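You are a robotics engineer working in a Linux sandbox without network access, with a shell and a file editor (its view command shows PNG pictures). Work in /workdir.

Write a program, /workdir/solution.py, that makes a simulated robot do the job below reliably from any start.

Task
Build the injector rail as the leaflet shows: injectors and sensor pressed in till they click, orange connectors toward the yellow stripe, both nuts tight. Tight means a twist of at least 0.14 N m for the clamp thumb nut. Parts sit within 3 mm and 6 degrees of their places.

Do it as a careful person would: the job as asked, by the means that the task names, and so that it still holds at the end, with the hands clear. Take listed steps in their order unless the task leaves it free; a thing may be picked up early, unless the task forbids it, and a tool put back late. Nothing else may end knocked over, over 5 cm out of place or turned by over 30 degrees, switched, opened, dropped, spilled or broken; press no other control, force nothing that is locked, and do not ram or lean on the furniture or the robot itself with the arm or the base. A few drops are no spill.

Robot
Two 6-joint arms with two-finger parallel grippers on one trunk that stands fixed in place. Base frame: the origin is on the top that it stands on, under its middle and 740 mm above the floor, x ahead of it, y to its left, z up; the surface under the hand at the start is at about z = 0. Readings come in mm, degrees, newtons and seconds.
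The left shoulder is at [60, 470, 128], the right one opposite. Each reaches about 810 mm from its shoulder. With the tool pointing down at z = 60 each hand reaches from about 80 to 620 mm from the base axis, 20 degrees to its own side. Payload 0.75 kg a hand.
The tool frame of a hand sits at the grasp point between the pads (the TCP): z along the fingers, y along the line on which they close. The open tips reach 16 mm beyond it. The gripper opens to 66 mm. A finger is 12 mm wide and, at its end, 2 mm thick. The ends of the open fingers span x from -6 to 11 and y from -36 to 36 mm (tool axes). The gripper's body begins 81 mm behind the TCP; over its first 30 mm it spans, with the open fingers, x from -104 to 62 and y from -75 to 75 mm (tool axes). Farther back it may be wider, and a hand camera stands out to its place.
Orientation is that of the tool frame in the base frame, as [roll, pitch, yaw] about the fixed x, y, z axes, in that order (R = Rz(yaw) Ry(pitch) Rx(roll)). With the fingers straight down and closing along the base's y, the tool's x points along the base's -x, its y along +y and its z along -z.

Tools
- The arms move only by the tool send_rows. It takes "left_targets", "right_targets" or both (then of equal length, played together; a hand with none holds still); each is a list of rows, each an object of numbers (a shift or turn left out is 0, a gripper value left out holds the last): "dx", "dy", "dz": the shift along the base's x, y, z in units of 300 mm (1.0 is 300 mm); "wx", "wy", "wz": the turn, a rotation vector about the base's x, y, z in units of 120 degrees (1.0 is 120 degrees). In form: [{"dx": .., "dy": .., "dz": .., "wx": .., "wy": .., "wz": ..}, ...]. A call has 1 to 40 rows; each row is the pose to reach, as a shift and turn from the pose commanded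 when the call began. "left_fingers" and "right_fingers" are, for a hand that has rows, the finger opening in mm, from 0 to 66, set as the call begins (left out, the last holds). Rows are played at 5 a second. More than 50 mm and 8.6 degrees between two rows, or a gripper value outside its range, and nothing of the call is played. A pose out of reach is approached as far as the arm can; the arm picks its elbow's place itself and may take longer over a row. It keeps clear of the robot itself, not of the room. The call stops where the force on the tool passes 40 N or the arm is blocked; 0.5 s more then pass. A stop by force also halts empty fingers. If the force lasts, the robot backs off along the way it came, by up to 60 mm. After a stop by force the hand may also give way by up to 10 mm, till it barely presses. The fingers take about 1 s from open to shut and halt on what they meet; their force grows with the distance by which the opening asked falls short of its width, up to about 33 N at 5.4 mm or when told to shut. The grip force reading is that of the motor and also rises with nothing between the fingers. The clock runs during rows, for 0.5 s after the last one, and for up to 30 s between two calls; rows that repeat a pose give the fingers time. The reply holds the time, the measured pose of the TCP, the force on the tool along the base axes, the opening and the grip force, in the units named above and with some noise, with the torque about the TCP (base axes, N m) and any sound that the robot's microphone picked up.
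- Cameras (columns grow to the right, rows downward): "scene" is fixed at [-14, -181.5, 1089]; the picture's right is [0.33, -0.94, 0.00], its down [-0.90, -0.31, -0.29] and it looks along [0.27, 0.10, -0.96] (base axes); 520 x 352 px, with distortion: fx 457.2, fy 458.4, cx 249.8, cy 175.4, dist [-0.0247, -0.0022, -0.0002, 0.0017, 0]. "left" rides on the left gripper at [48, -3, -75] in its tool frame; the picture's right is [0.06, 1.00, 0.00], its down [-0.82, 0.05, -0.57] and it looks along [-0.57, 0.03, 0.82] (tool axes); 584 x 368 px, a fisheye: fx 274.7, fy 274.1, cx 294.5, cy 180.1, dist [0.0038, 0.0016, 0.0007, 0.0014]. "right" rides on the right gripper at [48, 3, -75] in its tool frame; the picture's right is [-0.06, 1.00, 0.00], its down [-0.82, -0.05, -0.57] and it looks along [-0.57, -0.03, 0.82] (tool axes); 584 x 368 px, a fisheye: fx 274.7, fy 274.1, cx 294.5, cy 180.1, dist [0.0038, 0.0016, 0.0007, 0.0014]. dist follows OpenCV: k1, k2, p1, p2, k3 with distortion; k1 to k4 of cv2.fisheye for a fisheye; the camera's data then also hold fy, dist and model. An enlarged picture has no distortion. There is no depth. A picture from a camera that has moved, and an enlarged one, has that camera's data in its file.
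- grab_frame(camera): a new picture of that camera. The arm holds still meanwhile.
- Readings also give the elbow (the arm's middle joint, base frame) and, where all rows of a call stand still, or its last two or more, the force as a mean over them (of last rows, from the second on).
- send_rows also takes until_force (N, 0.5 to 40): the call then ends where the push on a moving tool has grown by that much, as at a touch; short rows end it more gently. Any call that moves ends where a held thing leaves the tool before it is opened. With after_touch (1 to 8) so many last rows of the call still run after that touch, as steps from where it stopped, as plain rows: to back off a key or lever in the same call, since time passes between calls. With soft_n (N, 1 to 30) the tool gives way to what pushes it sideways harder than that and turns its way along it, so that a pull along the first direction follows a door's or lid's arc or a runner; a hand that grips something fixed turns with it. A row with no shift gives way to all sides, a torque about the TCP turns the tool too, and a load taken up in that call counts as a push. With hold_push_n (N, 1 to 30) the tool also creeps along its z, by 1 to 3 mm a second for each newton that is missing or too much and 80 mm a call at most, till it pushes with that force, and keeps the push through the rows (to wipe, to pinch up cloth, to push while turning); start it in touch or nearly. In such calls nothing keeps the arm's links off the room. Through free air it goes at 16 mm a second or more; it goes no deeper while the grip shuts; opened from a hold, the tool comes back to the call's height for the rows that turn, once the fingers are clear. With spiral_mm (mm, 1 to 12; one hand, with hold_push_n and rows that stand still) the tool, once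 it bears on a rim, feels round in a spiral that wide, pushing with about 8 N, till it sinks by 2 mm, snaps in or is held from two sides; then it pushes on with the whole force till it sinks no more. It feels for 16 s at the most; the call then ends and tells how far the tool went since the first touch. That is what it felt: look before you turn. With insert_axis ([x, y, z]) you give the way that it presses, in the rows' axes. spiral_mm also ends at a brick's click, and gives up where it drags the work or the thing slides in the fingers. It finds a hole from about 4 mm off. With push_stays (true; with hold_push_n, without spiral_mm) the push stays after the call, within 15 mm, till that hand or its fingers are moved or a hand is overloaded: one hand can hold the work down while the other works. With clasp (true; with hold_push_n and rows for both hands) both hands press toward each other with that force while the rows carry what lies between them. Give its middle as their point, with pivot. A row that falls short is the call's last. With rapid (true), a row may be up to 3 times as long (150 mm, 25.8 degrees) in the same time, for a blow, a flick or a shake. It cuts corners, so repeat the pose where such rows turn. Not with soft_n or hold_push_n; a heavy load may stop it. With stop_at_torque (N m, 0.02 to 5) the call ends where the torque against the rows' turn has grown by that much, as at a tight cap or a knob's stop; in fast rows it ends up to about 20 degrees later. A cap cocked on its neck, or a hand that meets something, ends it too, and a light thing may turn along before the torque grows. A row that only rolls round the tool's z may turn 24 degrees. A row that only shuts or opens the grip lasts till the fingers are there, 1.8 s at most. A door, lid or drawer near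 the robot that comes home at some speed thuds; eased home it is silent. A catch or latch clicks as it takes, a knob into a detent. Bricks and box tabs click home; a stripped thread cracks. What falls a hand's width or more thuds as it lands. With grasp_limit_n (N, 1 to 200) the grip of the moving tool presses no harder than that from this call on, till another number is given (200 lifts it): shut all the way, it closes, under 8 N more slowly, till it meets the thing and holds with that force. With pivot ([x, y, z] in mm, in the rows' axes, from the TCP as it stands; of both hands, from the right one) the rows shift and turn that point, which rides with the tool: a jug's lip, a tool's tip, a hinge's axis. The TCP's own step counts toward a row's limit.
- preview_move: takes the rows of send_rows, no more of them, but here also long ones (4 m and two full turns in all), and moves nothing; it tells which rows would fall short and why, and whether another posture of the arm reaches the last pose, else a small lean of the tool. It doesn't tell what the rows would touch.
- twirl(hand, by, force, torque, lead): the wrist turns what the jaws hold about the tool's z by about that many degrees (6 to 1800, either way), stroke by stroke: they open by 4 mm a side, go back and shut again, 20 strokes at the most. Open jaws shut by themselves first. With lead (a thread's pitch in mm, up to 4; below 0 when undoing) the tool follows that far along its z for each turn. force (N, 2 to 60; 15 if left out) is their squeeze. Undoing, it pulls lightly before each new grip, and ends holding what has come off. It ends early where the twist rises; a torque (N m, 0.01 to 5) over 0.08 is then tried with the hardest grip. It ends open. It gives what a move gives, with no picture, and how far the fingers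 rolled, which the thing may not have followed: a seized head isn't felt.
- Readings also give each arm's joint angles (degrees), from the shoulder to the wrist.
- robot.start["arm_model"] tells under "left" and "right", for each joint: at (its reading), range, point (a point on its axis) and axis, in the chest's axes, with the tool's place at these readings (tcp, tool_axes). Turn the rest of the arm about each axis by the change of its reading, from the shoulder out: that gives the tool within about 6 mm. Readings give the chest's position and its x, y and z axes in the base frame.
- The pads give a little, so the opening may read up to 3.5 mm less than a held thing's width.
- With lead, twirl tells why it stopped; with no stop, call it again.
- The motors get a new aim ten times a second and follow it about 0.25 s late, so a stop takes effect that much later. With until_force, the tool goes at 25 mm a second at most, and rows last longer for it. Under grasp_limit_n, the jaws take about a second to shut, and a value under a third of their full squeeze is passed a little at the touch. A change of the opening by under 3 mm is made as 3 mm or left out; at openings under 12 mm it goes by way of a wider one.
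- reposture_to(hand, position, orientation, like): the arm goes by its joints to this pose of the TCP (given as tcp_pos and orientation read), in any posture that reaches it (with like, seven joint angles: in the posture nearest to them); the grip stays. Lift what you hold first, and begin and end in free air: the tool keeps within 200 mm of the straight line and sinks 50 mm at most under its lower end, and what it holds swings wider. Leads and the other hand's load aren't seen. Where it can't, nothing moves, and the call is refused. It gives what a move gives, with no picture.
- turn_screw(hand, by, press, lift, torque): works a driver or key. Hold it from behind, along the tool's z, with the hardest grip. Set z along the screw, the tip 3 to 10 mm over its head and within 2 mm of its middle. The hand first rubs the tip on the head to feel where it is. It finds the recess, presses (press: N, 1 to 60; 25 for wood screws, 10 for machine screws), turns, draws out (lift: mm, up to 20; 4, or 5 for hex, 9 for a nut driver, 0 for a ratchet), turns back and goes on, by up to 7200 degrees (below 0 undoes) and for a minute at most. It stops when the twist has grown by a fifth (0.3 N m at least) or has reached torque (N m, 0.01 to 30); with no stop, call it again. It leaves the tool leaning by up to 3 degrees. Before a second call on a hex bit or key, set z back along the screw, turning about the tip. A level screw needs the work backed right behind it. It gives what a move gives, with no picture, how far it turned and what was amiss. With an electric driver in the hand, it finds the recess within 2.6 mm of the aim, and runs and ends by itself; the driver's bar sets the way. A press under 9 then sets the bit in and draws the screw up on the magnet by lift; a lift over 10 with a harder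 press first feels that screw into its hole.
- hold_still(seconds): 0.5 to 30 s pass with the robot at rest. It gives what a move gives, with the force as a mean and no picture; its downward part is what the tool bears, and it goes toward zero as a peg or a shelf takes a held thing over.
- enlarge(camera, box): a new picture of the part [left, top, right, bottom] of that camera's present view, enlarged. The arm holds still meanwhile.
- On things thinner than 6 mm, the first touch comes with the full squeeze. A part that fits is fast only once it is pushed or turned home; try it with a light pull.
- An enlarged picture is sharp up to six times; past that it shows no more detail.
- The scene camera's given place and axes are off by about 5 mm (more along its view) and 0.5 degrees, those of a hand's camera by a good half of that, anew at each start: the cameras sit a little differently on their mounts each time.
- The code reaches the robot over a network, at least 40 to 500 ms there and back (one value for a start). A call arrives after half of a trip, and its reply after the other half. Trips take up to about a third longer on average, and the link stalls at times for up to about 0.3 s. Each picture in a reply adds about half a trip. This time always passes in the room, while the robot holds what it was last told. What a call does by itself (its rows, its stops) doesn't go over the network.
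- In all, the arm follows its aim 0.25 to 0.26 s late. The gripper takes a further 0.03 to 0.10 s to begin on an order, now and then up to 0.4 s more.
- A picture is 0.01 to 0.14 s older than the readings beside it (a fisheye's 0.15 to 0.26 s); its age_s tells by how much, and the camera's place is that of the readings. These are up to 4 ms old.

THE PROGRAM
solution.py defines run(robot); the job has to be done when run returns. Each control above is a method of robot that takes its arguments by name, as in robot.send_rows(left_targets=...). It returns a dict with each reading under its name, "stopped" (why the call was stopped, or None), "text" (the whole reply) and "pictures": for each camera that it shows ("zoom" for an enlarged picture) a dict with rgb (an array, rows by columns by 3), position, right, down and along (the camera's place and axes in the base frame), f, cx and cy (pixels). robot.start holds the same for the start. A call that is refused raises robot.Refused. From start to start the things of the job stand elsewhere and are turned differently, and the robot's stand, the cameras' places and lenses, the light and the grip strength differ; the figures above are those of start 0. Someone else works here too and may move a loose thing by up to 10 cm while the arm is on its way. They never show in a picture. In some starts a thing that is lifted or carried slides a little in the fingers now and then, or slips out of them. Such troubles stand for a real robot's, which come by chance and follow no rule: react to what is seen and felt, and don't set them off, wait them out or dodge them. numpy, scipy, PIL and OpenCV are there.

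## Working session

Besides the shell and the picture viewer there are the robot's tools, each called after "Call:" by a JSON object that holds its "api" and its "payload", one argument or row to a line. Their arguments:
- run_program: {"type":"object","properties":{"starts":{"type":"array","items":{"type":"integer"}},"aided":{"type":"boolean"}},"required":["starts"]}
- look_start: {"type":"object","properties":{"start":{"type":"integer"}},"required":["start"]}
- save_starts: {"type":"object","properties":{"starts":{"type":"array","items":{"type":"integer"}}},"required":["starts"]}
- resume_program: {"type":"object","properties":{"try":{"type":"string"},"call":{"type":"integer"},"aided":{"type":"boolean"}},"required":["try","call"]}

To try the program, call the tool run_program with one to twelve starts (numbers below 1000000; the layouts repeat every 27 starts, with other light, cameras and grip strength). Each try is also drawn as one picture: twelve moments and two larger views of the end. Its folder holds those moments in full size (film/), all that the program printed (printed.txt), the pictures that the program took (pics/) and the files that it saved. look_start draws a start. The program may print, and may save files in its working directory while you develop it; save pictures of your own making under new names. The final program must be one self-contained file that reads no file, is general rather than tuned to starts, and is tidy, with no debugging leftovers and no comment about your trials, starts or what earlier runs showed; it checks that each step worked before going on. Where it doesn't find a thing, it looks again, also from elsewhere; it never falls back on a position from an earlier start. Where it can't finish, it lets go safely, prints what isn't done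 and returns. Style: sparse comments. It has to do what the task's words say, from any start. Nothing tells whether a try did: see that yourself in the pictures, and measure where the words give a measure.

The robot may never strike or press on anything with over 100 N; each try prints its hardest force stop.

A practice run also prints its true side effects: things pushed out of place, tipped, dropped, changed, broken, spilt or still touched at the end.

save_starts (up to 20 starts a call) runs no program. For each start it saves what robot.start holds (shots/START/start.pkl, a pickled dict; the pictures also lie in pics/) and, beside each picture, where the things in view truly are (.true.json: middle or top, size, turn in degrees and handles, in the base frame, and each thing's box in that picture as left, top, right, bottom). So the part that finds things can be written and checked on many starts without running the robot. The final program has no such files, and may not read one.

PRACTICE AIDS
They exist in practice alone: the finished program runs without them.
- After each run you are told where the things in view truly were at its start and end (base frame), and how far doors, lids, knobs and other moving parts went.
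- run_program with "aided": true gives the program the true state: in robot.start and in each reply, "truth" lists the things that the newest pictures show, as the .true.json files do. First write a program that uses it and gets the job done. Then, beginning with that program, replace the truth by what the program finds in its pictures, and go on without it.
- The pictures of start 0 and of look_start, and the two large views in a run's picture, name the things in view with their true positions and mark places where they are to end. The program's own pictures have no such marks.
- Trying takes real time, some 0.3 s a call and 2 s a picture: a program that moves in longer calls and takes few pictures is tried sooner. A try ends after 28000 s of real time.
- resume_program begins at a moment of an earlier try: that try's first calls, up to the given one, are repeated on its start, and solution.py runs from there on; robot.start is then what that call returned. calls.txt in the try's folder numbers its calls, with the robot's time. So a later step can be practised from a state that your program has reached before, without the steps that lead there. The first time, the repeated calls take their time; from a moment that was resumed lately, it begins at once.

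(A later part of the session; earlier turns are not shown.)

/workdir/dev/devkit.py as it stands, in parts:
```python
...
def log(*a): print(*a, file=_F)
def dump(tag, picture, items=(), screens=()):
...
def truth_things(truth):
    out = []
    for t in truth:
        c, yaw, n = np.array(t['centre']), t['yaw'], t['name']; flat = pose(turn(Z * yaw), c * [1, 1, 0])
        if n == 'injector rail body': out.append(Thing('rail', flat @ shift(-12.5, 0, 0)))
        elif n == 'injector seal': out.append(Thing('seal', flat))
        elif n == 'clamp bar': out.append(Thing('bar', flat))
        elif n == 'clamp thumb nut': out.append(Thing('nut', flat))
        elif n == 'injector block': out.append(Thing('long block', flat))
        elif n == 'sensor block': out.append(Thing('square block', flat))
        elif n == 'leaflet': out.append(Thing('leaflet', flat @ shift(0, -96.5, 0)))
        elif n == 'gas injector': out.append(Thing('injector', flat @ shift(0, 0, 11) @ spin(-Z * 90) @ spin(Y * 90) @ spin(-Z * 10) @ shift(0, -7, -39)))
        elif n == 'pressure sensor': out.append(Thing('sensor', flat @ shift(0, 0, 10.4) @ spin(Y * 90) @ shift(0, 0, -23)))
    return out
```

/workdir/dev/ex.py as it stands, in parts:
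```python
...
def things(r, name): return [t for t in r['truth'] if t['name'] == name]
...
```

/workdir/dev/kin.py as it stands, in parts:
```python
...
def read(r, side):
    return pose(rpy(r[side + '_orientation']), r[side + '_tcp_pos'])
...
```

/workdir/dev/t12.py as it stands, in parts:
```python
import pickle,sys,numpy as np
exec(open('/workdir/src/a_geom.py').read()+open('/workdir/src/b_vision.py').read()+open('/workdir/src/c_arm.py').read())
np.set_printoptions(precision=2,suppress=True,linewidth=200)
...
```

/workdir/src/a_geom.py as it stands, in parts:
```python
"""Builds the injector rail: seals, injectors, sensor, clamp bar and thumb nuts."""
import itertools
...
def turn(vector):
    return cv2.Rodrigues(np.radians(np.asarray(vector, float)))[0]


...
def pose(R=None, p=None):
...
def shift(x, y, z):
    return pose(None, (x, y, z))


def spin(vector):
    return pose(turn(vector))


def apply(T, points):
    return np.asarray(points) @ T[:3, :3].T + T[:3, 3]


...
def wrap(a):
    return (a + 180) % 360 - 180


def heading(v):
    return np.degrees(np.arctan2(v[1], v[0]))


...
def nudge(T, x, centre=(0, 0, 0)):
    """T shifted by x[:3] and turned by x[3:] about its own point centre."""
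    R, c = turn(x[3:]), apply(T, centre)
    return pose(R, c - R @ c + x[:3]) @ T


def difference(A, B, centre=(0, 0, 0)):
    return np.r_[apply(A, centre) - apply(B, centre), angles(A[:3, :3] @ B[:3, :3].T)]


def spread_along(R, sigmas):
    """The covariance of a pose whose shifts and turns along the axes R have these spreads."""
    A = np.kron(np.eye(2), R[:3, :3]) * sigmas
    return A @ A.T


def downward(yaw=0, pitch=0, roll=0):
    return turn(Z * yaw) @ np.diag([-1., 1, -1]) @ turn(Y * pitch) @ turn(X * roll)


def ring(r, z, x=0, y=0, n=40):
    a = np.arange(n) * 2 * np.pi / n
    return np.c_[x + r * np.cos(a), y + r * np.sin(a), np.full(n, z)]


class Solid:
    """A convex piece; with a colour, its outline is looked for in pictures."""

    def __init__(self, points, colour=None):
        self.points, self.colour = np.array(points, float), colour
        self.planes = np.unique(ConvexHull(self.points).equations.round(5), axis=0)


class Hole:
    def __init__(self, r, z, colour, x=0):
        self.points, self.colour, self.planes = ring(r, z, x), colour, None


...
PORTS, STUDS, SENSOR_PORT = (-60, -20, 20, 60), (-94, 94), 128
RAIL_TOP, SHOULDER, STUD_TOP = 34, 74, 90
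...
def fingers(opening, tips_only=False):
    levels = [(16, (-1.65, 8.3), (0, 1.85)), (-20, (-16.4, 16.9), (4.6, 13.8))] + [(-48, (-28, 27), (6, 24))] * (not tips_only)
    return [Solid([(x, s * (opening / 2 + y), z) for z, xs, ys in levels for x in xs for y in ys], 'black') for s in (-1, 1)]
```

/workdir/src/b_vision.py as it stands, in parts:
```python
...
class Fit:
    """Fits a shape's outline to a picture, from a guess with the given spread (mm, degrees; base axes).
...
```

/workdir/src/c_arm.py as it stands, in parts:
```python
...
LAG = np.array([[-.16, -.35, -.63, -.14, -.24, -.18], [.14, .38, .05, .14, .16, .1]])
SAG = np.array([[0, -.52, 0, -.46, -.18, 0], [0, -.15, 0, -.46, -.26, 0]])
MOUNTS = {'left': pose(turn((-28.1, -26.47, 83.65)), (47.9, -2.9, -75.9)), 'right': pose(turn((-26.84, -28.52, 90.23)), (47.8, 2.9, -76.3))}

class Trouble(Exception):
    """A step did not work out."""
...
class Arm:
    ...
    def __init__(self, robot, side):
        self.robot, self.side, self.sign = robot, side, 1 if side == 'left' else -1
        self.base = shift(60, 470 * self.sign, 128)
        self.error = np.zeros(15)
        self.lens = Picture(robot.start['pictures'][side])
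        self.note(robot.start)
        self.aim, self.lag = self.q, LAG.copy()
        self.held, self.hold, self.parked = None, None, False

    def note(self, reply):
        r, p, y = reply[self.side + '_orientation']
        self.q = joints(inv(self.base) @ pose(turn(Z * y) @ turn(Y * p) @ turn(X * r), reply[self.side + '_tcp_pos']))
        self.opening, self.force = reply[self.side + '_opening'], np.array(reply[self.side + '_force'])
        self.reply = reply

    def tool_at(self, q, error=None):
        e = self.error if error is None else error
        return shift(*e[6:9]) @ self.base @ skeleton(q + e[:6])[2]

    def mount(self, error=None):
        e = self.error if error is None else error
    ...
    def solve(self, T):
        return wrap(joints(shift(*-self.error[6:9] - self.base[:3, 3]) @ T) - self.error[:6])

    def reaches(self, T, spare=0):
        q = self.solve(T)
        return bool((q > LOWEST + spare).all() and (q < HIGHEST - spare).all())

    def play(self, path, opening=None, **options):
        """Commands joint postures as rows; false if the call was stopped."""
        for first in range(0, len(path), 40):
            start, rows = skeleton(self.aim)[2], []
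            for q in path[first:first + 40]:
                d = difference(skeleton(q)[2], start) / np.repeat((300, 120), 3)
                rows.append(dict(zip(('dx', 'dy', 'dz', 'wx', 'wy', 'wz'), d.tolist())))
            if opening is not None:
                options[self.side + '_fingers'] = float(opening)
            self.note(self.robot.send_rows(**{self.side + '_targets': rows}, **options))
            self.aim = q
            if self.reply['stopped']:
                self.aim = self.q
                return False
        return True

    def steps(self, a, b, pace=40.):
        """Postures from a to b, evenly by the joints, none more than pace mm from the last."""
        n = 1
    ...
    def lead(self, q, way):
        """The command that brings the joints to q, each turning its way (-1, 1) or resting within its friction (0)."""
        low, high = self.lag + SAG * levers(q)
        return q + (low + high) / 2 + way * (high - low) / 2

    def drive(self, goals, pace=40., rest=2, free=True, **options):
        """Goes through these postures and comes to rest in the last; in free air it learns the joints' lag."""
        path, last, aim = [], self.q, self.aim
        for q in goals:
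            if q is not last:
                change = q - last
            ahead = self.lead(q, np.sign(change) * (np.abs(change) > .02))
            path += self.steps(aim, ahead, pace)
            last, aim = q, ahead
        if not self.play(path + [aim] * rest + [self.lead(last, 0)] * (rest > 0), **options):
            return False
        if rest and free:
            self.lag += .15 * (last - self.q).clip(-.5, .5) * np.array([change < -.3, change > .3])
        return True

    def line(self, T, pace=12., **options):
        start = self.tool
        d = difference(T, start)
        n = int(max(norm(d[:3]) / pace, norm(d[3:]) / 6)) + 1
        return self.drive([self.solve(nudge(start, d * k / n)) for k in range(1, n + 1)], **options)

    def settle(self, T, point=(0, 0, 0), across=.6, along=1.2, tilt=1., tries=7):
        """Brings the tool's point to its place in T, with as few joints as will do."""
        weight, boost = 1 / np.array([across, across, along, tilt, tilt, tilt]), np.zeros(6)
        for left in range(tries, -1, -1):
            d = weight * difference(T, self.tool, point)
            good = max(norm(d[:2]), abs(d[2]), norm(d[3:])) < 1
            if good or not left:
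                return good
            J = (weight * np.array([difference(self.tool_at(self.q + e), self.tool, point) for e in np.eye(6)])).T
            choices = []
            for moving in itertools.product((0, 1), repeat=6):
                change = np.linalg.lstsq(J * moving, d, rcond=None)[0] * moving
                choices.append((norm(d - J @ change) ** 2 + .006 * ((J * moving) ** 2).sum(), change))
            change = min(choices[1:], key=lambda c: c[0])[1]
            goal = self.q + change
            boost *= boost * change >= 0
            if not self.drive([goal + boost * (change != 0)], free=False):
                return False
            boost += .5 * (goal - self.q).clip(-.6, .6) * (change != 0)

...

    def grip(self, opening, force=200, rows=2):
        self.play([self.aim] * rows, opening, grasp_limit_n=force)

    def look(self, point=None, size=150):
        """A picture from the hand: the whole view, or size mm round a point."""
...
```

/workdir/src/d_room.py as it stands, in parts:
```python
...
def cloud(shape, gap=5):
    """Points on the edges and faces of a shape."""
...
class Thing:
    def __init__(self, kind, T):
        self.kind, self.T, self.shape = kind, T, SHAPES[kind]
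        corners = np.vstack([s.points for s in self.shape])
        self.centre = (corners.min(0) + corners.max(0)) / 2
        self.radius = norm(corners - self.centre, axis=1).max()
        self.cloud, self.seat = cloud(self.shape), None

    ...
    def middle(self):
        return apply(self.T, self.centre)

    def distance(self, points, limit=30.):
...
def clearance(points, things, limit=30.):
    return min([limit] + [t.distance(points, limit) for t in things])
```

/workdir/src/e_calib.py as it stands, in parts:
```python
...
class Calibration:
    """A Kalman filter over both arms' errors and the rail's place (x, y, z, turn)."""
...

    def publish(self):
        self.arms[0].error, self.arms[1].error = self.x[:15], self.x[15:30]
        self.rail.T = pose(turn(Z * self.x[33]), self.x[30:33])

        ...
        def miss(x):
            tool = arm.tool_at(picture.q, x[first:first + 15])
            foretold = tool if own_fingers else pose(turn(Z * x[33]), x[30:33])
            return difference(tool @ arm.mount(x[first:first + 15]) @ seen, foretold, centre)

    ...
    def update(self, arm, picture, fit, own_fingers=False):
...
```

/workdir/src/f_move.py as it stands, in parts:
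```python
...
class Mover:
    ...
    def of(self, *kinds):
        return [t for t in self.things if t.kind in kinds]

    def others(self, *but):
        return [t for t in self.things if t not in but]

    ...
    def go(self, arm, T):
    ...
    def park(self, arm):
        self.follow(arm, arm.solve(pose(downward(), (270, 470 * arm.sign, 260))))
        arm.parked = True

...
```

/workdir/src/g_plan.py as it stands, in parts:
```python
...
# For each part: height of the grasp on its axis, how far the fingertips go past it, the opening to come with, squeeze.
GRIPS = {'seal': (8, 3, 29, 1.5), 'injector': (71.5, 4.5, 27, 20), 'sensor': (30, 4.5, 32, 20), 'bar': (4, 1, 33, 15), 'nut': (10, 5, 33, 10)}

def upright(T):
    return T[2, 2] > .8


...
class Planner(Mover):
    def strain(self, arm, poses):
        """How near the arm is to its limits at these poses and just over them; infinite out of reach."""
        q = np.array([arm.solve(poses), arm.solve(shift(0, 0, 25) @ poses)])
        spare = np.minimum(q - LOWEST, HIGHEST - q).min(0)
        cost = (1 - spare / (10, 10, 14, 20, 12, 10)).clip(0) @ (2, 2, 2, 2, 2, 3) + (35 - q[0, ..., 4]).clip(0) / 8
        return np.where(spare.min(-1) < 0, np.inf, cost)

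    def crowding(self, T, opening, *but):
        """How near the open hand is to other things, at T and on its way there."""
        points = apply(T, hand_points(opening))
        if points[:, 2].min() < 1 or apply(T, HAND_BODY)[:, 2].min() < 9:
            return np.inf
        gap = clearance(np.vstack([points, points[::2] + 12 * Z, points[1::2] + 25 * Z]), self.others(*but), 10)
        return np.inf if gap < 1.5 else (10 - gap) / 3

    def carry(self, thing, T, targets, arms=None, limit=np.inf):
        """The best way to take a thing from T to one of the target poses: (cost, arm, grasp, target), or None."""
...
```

```bash
cd /workdir; python3 - <<'E'
import re
s=open('src/c_arm.py').read()
s=s.replace("""MOUNTS =""","""STIFFNESS = np.array([2.9, 4.2, 7.2, 1.5, 4.5, .7])  # N m per degree
SHOULDER_JOINT, ROLL_JOINT = np.eye(6)[[1, 5]]
MOUNTS =""",1)
s=s.replace("""        self.aim, self.lag = self.q, LAG.copy()
        self.held, self.hold, self.parked = None, None, False
""","""        self.lag, self.heard = LAG.copy(), ''
        self.held, self.hold, self.parked = None, None, False
        self.recall()
""")
s=s.replace("""        self.reply = reply

""","""        self.reply = reply

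    def recall(self):
        \"\"\"Works out the commanded posture from the motors' effort, after the robot has changed it.\"\"\"
        self.aim, self.doubt = self.pushing(self.q, -self.force, -np.array(self.reply[self.side + '_ft_torque'])), 1.

""",1)
s=s.replace("""            self.aim = q
            if self.reply['stopped']:
                self.aim = self.q
                return False
""","""            self.aim = q
            self.heard += self.reply['text'].partition('heard:')[2].partition('\\n')[0]
            if self.reply['stopped']:
                self.note(self.robot.send_rows(**{self.side + '_targets': [{}] * 2}))
                self.recall()
                return False
""")
s=s.replace("""    def drive(self""","""    def jacobian(self, q, point=(0, 0, 0)):
        return np.array([difference(self.tool_at(q + .01 * e), self.tool_at(q), point) * 100 for e in np.eye(6)]).T

    def pushing(self, q, force, torque=(0, 0, 0), point=(0, 0, 0)):
        \"\"\"The command with which the tool's point, blocked at q, presses with this force.\"\"\"
        return self.lead(q, 0) + np.r_[np.degrees(force) / 1000, torque] @ self.jacobian(q, point) / STIFFNESS

    def drive(self""",1)
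s=s.replace("""            self.lag += .15 * (last - self.q).clip(-.5, .5) * np.array([change < -.3, change > .3])
""","""            miss = (last - self.q) * (np.abs(change) > .3)
            self.lag += .08 * miss.clip(-.5, .5) * np.array([change < 0, change > 0])
            self.aim = self.aim - (.1 + .5 * self.doubt) * miss.clip(-1, 1)
            self.doubt *= .6
""")
a=s.index("    def settle("); b=s.index("    def grip(")
s=s[:a]+'''    def settle(self, T, point=(0, 0, 0), across=.6, along=1.2, tilt=1., tries=12):
        """Brings the tool's point to its place in T, with as few joints as will do; along is the slack on the shoulder's arc."""
        if tries and norm(difference(T, self.tool, point)[:3]) > 4:
            self.line(T, 6, free=False)
        arc = self.jacobian(self.q, point)[:, 1]
        weight = (np.eye(6) - np.outer(arc / arc[2] * (1, 1, 0, 1, 1, 1), np.eye(6)[2])) / np.c_[[across, across, along, tilt, tilt, tilt]]
        boost = np.zeros(6)
        for left in range(tries, -1, -1):
            d = weight @ difference(T, self.tool, point)
            good = max(norm(d[:2]), abs(d[2]), norm(d[3:])) < 1
            if good or not left:
                return good
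            J = weight @ self.jacobian(self.q, point)
            choices = []
            for moving in itertools.product((0, 1), repeat=6):
                change = np.linalg.lstsq(J * moving, d, rcond=None)[0] * moving
                choices.append((norm(d - J @ change) ** 2 + .006 * ((J * moving) ** 2).sum(), change))
            change = min(choices[1:], key=lambda c: c[0])[1]
            goal = self.q + change
            boost *= boost * change >= 0
            if not self.drive([goal + boost * (change != 0)], free=False):
                return False
            boost += .5 * (goal - self.q).clip(-.4, .4) * (change != 0)

    def dipped(self, q, depth, point=(0, 0, 0)):
        """The posture that is lower by the shoulder alone: the other joints stay stuck, so the tool keeps its line."""
        return q - SHOULDER_JOINT * depth / self.jacobian(q, point)[2, 1]

    def dip(self, depth, point=(0, 0, 0), **options):
        return self.drive([self.dipped(self.q, depth, point)], pace=2.5, free=False, **options)

    def push(self, force, point=(0, 0, 0), **options):
        aim = self.pushing(self.q, -Z * force, point=point)
        return self.play(self.steps(self.aim, aim, 4) + [aim] * 2, **options)

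'''+s[b:]
open('src/c_arm.py','w').write(s)

s=open('src/a_geom.py').read()
s=s.replace('''class Hole:
    def __init__(self, r, z, colour, x=0):
        self.points, self.colour, self.planes = ring(r, z, x), colour, None
''','''def hole(r, z, colour, x=0):
    return Solid(ring(r, z, x), colour)
''').replace("Hole(","hole(")
s=s.replace('''    """A convex piece; with a colour, its outline is looked for in pictures."""''','''    """A convex piece, or the rim of a hole; with a colour, its outline is looked for in pictures."""''')
s=s.replace('''        self.planes = np.unique(ConvexHull(self.points).equations.round(5), axis=0)
''','''        self.planes = np.unique(ConvexHull(self.points).equations.round(5), axis=0) if np.ptp(self.points[:, 2]) > .01 else None
''')
open('src/a_geom.py','w').write(s)
s=open('src/d_room.py').read()
s=s.replace("self.cloud, self.seat = cloud(self.shape), None","self.cloud = cloud(self.shape)")
open('src/d_room.py','w').write(s)
E
cat > src/i_job.py <<'E'
# ---------------------------------------------------------------- handling the parts

SEAT = {'seal': 29.5, 'injector': 14.5, 'sensor': 20, 'bar': SHOULDER, 'nut': SHOULDER + 8}


class Handler(Finder):
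    def pick(self, arm, thing, G):
        """Takes a thing by the grasp G; false if it did not lie as planned."""
        height, _, width, force = GRIPS[thing.kind]
        planned = thing.T
        arm.grip(width)
        self.go(arm, shift(0, 0, 25) @ planned @ G)
        self.locate(arm, thing)
        change = difference(thing.T, planned, thing.centre)
        T = thing.T @ G
        if norm(change[:3]) > 12 or norm(change[3:]) > 8 or not arm.reaches(T) or self.crowding(T, width, thing) == np.inf:
            log('  replan', change) #dev
            return False
        if not (arm.line(shift(0, 0, 12) @ T) and arm.line(T, 5) and arm.settle(T, across=1, along=.8)):
            self.state(arm, 'NOT at', T) #dev
        self.state(arm, 'at', T) #dev
        arm.grip(0, force, 6)
        self.state(arm, 'gripped', T) #dev
        arm.held, arm.hold = thing, inv(arm.tool) @ thing.T
        arm.hold = shift(0, -apply(arm.hold, Z * height)[1], 0) @ arm.hold
        arm.line(shift(0, 0, 25) @ T)
        self.check_hold(arm)
        return True

    def let_go(self, arm, rise=25):
        thing = arm.held
        thing.T = arm.tool @ arm.hold
        arm.grip(GRIPS[thing.kind][2] - 3, rows=3)
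        arm.held = None
        arm.line(shift(0, 0, rise) @ arm.tool)

    def fetch(self, thing, seats):
        """Takes a thing so that it can go to one of these seats on the rail, by way of the table if need be."""
        for _ in range(8):
            targets = self.rail.T @ np.array(seats)
            plan = self.carry(thing, thing.T, targets)
            relay = self.relay(thing, targets, plan[0] - 3 if plan else np.inf)
            cost, arm, G, target = relay or plan or self.give_up('no way to carry the ' + thing.kind)
            log('plan', thing.kind, 'relay' if relay else 'direct', arm.side, '%.1f' % cost, thing.middle, arm.solve(thing.T @ G), (thing.T @ G)[:3, 2], '->', target[:3, 3], arm.solve(target @ G), (target @ G)[:3, 2]) #dev
            seat = inv(self.rail.T) @ target
            if not self.pick(arm, thing, G):
                continue
            if not relay:
                return arm, seat
            self.go(arm, shift(0, 0, 20) @ target @ inv(arm.hold))
            self.check_hold(arm)
            arm.settle(target @ inv(arm.hold), across=5, along=1, tilt=2)
            self.state(arm, 'laid', target @ inv(arm.hold)) #dev
            self.let_go(arm)
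            self.locate(arm, thing)
        raise Trouble('could not get hold of the ' + thing.kind)

    def give_up(self, why):
        raise Trouble(why)

    def align(self, arm, entry, lift, across, tilt=1.):
        """Poises the held thing lift mm before its entry pose on the rail, as the camera sees both."""
        self.go(arm, self.rail.T @ shift(0, 0, 16) @ entry @ inv(arm.hold))
        for looks in range(6):
            self.check_hold(arm)
            rail = self.sight_rail(arm, entry[:3, 3], learn=looks == 0)
            tip = arm.hold[:3, 3]
            T = arm.tool_at(arm.dipped(arm.solve(rail @ entry @ inv(arm.hold)), -lift, tip))
            self.state(arm, 'align', T, tip) #dev
            if arm.settle(T, tip, 1.3 * across, 1.3, 1.3 * tilt, tries=0):
                break
            arm.settle(T, tip, across, 1, tilt)
        return rail

    def height(self, arm, rail):
        """How high the held thing's origin is on the rail."""
        return (inv(rail) @ arm.tool @ arm.hold)[2, 3]

    def mount(self, thing, seat):
        """Makes a thing a part of the rail's shape."""
        self.things.remove(thing)
        covered = [s for s in self.rail.shape if s.planes is None and norm(s.points.mean(0)[:2] - seat[:2, 3]) < 1]
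        self.rail.shape = [s for s in self.rail.shape if s not in covered] + [Solid(apply(seat, s.points), s.colour) for s in thing.shape]
        self.cal.loosen_rail()


def turned(seat, step=15):
    return [seat @ spin(Z * a) for a in range(0, 360, step)]


class Job(Handler):
    def put_seal(self, thing, x):
        arm, seat = self.fetch(thing, turned(shift(x, 0, RAIL_TOP)))
        rail = self.align(arm, shift(0, 0, -1) @ seat, 3.5, .35)
        tip = arm.hold[:3, 3]
        arm.dip(self.height(arm, rail) - SEAT['seal'], tip)
        self.state(arm, 'down', rail @ seat @ inv(arm.hold), tip) #dev
        self.let_go(arm)
        seat = shift(0, 0, SEAT['seal'] - RAIL_TOP) @ seat
        rail = self.sight_rail(arm, seat[:3, 3])
        fit = self.measure(arm, thing, rail @ seat, 3, (2, 2, 2, 12, 12, 1))
        log('SEAL', difference(fit.T, rail @ seat, thing.centre), tr(arm, 'seal', thing.middle)) #dev
        self.mount(thing, seat)

    def stand(self, thing, x, mouth):
        arm, seat = self.fetch(thing, turned(shift(x, 0, mouth)))
        rail = self.align(arm, shift(0, 0, -1) @ seat, 4, .4)
        tip = arm.hold[:3, 3]
        arm.dip(self.height(arm, rail) - mouth + 4, tip)
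        self.state(arm, 'dipped', rail @ seat @ inv(arm.hold), tip) #dev
        arm.line(rail @ shift(0, 0, SEAT[thing.kind] + 3 - mouth) @ seat @ inv(arm.hold), 3, free=False)
        self.state(arm, 'down', rail @ seat @ inv(arm.hold), tip) #dev
        self.let_go(arm, 0)
        arm.line(arm.tool @ shift(0, 0, -25))
        thing.T = self.rail.T @ shift(0, 0, SEAT[thing.kind] + 1.5 - mouth) @ seat
        log('STOOD', tr(arm, thing.kind, thing.middle)) #dev

    def overhand(self, thing, poses, height, opening):
        """The arm and grasp with which the tool, coaxial over the thing, best follows it through these poses."""
        best = np.inf, None, None
        for arm in self.arms:
            for azimuth in range(0, 360, 10):
                G = pose(downward(azimuth), Z * (height + 16))
                tools = np.array(poses) @ G
                rolls = arm.solve(tools)[:, 5]
                cost = self.strain(arm, tools).max() + 100 * (np.ptp(rolls) > 181) + arm.parked
                if cost < best[0]:
                    cost += max(self.crowding(T, opening, thing) for T in tools)
                if cost < best[0]:
                    best = cost, arm, G
        return best[1:] if best[1] else self.give_up('cannot reach over the ' + thing.kind)

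    def press(self, thing, x):
        injector = thing.kind == 'injector'
        height, width = (65, 22) if injector else (40, 24)
        seat = shift(x, 0, SEAT[thing.kind]) @ spin(Z * 180)
        arm, G = self.overhand(thing, [thing.T] + [self.rail.T @ seat] * injector, height, width)
        arm.grip(width)
        self.go(arm, shift(0, 0, 28) @ thing.T @ G)
        rail = self.sight_rail(arm, seat[:3, 3], learn=True)
        thing.T = self.measure(arm, thing, rail @ inv(self.rail.T) @ thing.T, 4, (1, 1, 2, 1.5, 1.5, 8 if injector else .1)).T
        stood = inv(rail) @ thing.T
        log('   stands', stood[:3, 3], stood[:3, 2], heading(stood[:3, 0])) #dev
        T = rail @ shift(x, 0, stood[2, 3]) @ spin(Z * heading(stood[:3, 0])) @ G
        arm.line(T, 5)
        arm.settle(T, across=.5)
        arm.grip(0, 200, 5)
        self.state(arm, 'gripped', T) #dev
        if injector:
            by = wrap(heading(stood[:3, 0]) - 180)
            arm.drive([arm.q + ROLL_JOINT * by], free=False)
            self.state(arm, 'turned %.0f' % by, T) #dev
            fit = self.measure(arm, thing, rail @ shift(0, 0, stood[2, 3] - seat[2, 3]) @ seat, 3, (1, 1, 1, 1, 1, 8))
            log('   truth', tr(arm, thing.kind, thing.middle)) #dev
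        T, arm.heard = arm.tool, ''
        for force in (6, 12, 18, 24, 30, 34):
            arm.push(force)
            self.state(arm, 'push %d' % force, T) #dev
            if arm.heard:
                break
        arm.push(0)
        self.state(arm, 'eased', T) #dev
        arm.grip(width, rows=3)
        arm.line(shift(0, 0, 28) @ T)
        rail = self.sight_rail(arm, seat[:3, 3])
        thing.T = self.measure(arm, thing, rail @ seat, 4, (1, 1, 2, 1.5, 1.5, 8 if injector else .1)).T
        stood = inv(rail) @ thing.T
        log('PRESSED', arm.heard, stood[:3, 3], stood[:3, 2], heading(stood[:3, 0]), tr(arm, thing.kind, thing.middle), tr(arm, 'rail', thing.middle)) #dev
        self.mount(thing, seat)
E
cat >> src/g_plan.py <<'E'

    def relay(self, thing, targets, limit):
        """The best first leg to a free spot on the table from where a thing can go on to its targets, or None."""
        if limit < 3:
            return None
        rest = shift(*-thing.middle[:2], 0) @ thing.T
        spots = []
        for x, y in itertools.product(range(120, 500, 25), range(-400, 401, 25)):
            near = [norm(arm.base[:2, 3] - (x, y)) for arm in self.arms]
            taker = near[int(np.argmin([norm(arm.base[:3, 3] - targets[0, :3, 3]) for arm in self.arms]))]
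            giver = near[int(np.argmin([norm(arm.base[:3, 3] - thing.middle) for arm in self.arms]))]
            if max(taker, giver) < 580 and min(near) > 260:
                gap = clearance(ring(thing.radius * .7, 8, x, y, 12), self.others(thing), 70)
                if gap > 22:
                    spots.append((max(taker, giver, 480) / 15 - gap / 10, x, y))
        best, used = None, []
        for _, x, y in sorted(spots):
            if any(np.hypot(x - u, y - v) < 60 for u, v in used):
                continue
            used.append((x, y))
            for yaw in [0] if upright(thing.T) and thing.kind != 'bar' else range(0, 360, 30):
                T = shift(x, y, 0) @ spin(Z * yaw) @ rest
                second = self.carry(thing, T, targets, limit=limit)
                first = second and self.carry(thing, thing.T, [T] if yaw or not upright(T) or thing.kind == 'bar' else turned(T, 45), limit=(limit - second[0]) * 2)
                if first:
                    limit, best = second[0] + first[0] / 2, first
            if len(used) >= (3 if best else 10):
                break
        return best
E
python3 - <<'E'
s=open('/workdir/src/e_calib.py').read()
s=s.replace('''    def publish(self):''','''    def loosen_rail(self):
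        self.P[30:, 30:] += np.diag([.7, .7, 0, .3]) ** 2

    def publish(self):''')
open('/workdir/src/e_calib.py','w').write(s)
E
cat > src/h_find.py <<'E'
# ---------------------------------------------------------------- finding and measuring


class Finder(Planner):
    def __init__(self, robot):
        super().__init__(robot)
        self.things += truth_things(robot.start['truth'])
        self.rail = self.of('rail')[0]
        self.cal = Calibration(self.arms, self.rail)

    def state(self, arm, tag, T=None, point=(0, 0, 0)): #dev
        log(f'  t{arm.reply["time_s"]:.0f}', tag, '' if T is None else difference(arm.tool, T, point), 'F', arm.force, 'open', arm.opening, arm.reply[arm.side + '_finger_force'], says(arm)) #dev

    def screens(self, arm, thing):
        out = [(fingers(arm.opening), arm.tool)]
        if arm.held not in (None, thing):
            out.append((arm.held.shape, arm.tool @ arm.hold))
        if thing is not self.rail:
            out.append((self.rail.shape, self.rail.T))
        return out

    def measure(self, arm, thing, guess, reach, spread, picture=None):
        picture = picture or arm.look(apply(guess, thing.centre), 2 * thing.radius + 2 * reach + 16)
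        fit = Fit(thing.shape, guess, picture, self.screens(arm, thing), reach, spread)
        n = dump(thing.kind, picture, [(thing.shape, fit.T)], self.screens(arm, thing)) #dev
        log(f'  #{n}', thing.kind, '%.2f' % fit.score, fit.count, difference(fit.T, guess, getattr(fit, 'centre', (0, 0, 0))), *['%s %.1f' % kv for kv in getattr(fit, 'by_colour', {}).items()]) #dev
        return fit

    def locate(self, arm, t):
        refresh(self, arm, t)
        if t.kind == 'injector' and not upright(t.T):
            pic = arm.look(t.middle, 130); best = None
            for flip in (0, 180):
                for roll in (0, 200):
                    g = nudge(t.T, np.r_[0, 0, 0, 0, 0, flip], t.centre); g = g @ shift(0, 7, 0) @ spin(Z * roll) @ shift(0, -7, 0) if roll else g
                    g[2, 3] = 11
                    if g[2, 1] > 0: g = g @ spin(Z * 20 * np.sign(-g[2, 0]))
                    f = Fit(t.shape, g, pic, self.screens(arm, t), reach=10, spread=spread_along(turn(Z * heading(g[:3, 2])), (8, 8, 1, 3, .5, 6)))
                    if best is None or f.score > best.score: best = f
            t.T = best.T
        ax = turn(Z * heading(t.T[:3, 2]))
        t.T = self.measure(arm, t, t.T, 10, spread_along(ax, (8, 8, 2, .5, .5, .1) if upright(t.T) and t.kind != 'bar' else (8, 8, 2, .5 + 2.5 * (t.kind == 'injector'), .5, 6))).T

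    def check_hold(self, arm):
        thing = arm.held
        spread = (1, .1, .3, .3, 2, .1) if thing.kind == 'seal' else (1.5, .3, 1, .7, 2, 2)
        fit = self.measure(arm, thing, arm.tool @ arm.hold, 4, spread_along(arm.tool, spread))
        arm.hold = inv(arm.tool) @ fit.T

    def sight_rail(self, arm, point, learn=False):
        """The rail's pose as this arm's camera sees it near one of its points."""
        picture = arm.look(apply(self.rail.T, point), 200)
        fit = self.measure(arm, self.rail, self.rail.T, 4, (2, 2, 1.5, .4, .4, .6), picture)
        seen = inv(picture.pose) @ fit.T
        if learn and fit.score > .6:
            self.cal.update(arm, picture, fit)
        return arm.tool @ arm.mount() @ seen
E
cat >> dev/devkit.py <<'E'
NAMES = {'seal': 'injector seal', 'injector': 'gas injector', 'sensor': 'pressure sensor', 'bar': 'clamp bar', 'nut': 'clamp thumb nut', 'rail': 'injector rail body'}
def tr(arm, kind, p):
    c = [t for t in arm.robot.grab_frame(camera=arm.side).get('truth', []) if t['name'] == NAMES[kind]]
    if not c: return None
    t = min(c, key=lambda t: norm(np.array(t['centre'][:2]) - p[:2])); return t['centre'], t['yaw'], t.get('tilt')
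def says(arm): return ' | '.join(l for l in arm.reply['text'].split('\n') if not l.startswith(('left', 'right', 'chest', 'time_s')))
def refresh(J, arm, t):
    c = [u for u in truth_things(arm.robot.grab_frame(camera='scene')['truth'] + arm.robot.grab_frame(camera=arm.side)['truth']) if u.kind == t.kind and all(norm(u.middle - o.middle) > 15 for o in J.others(t)) and J.rail.distance(u.middle[None]) > 5]
    u = min(c, key=lambda u: norm(u.middle - t.middle))
    if norm(u.middle - t.middle) > 20: t.T = u.T; log('moved'); return True
def save(J, name):
    _pk.dump((J.cal.x, J.cal.P, [(t.kind, t.T, [(s.points, s.colour) for s in t.shape]) for t in J.things], [(a.aim, a.lag, a.parked, a.hold, a.held and J.things.index(a.held)) for a in J.arms]), open(name + '.pkl', 'wb'))
    log('SAVED', name, J.arms[0].reply['time_s'], J.arms[1].reply['time_s'])
def load(J, path):
    J.cal.x, J.cal.P, things, arms = _pk.load(open(path, 'rb')); J.things = []
    for k, T, shape in things:
        t = Thing(k, T); t.shape = [Solid(*s) for s in shape]; J.things.append(t)
    J.rail = J.cal.rail = J.of('rail')[0]; J.cal.publish()
    for a, (aim, lag, parked, hold, held) in zip(J.arms, arms): a.aim, a.lag, a.parked, a.hold, a.held, a.doubt = aim, lag, parked, hold, held and J.things[held], 0
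E
cat > dev/x2.py <<'E'
def run(robot):
    J = Job(robot); J.cal.x, J.cal.P, T = _pk.load(open('/workdir/runs/011_start15/state.pkl', 'rb')); J.cal.publish()
    for a in J.arms: J.park(a)
    for x in PORTS: J.put_seal(min(J.of('seal'), key=lambda t: t.middle[1]), x)
    save(J, 'seals')
    for x in PORTS:
        t = min(J.of('injector'), key=lambda t: t.middle[1]); J.stand(t, x, 40.5); J.press(t, x)
    t = J.of('sensor')[0]; J.stand(t, 128, 34); J.press(t, 128)
    save(J, 'sensor')
E
dev/build.sh dev/x2.py
```

```text
(no output)
```

Call:
{"api": "run_program", "payload": {
  "starts": [15],
  "aided": true
}}

```text
start 15: the program ran to its end; ended at 1115 s after 804 calls; force stops 0; side effects: none; picture: runs/027_start15/film.png
truly, at the start (base frame, mm): injector rail body middle [280.0, -42.0, 45.0], turned -90.0 degrees; injector seal middle [89.0, 207.0, 6.0], turned 158.0 degrees; injector seal middle [400.0, 319.0, 6.0], turned 29.0 degrees; injector seal middle [194.0, 39.0, 6.0], turned 57.0 degrees; injector seal middle [379.0, 84.0, 6.0], turned -118.0 degrees; clamp bar middle [236.0, -240.0, 4.0], turned -5.0 degrees; gas injector middle [221.0, 241.0, 10.0], turned 170.0 degrees; gas injector middle [375.0, -25.0, 10.0], turned -164.0 degrees; gas injector middle [476.0, 249.0, 10.0], turned -163.0 degrees; gas injector middle [177.0, -76.0, 10.0], turned -24.0 degrees; clamp thumb nut middle [466.0, -371.0, 8.0], turned 101.0 degrees; clamp thumb nut middle [174.0, -148.0, 8.0], turned -41.0 degrees; pressure sensor middle [87.0, -228.0, 11.0], turned 112.0 degrees; injector block middle [315.0, 250.0, 16.0], turned -90.0 degrees; leaflet middle [529.0, -125.0, 133.0], turned -88.0 degrees; sensor block middle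 [360.0, -360.0, 10.0], turned -90.0 degrees
truly, at the end (base frame, mm): injector rail body middle [280.0, -43.0, 45.0], turned -90.0 degrees; injector seal middle [280.0, -51.0, 35.0], turned 148.0 degrees; injector seal middle [280.0, -91.0, 35.0], turned 22.0 degrees; injector seal middle [280.0, -10.0, 35.0], turned -105.0 degrees; clamp bar middle [236.0, -240.0, 4.0], turned -5.0 degrees; gas injector middle [219.0, -62.0, 10.0], turned -178.0 degrees; gas injector middle [273.0, -11.0, 53.0], turned -80.0 degrees; gas injector middle [244.0, -46.0, 21.0], turned -2.0 degrees; gas injector middle [279.0, 23.0, 53.0], turned -9.0 degrees; clamp thumb nut middle [466.0, -371.0, 8.0], turned 101.0 degrees; clamp thumb nut middle [174.0, -148.0, 8.0], turned -41.0 degrees; pressure sensor middle [280.0, -158.0, 43.0], turned -89.0 degrees; sensor block middle [360.0, -360.0, 10.0], turned -90.0 degrees; leaflet middle [529.0, -125.0, 133.0], turned -88.0 degrees; injector block middle [315.0, 250.0, 16.0], turned -90.0 degrees
```

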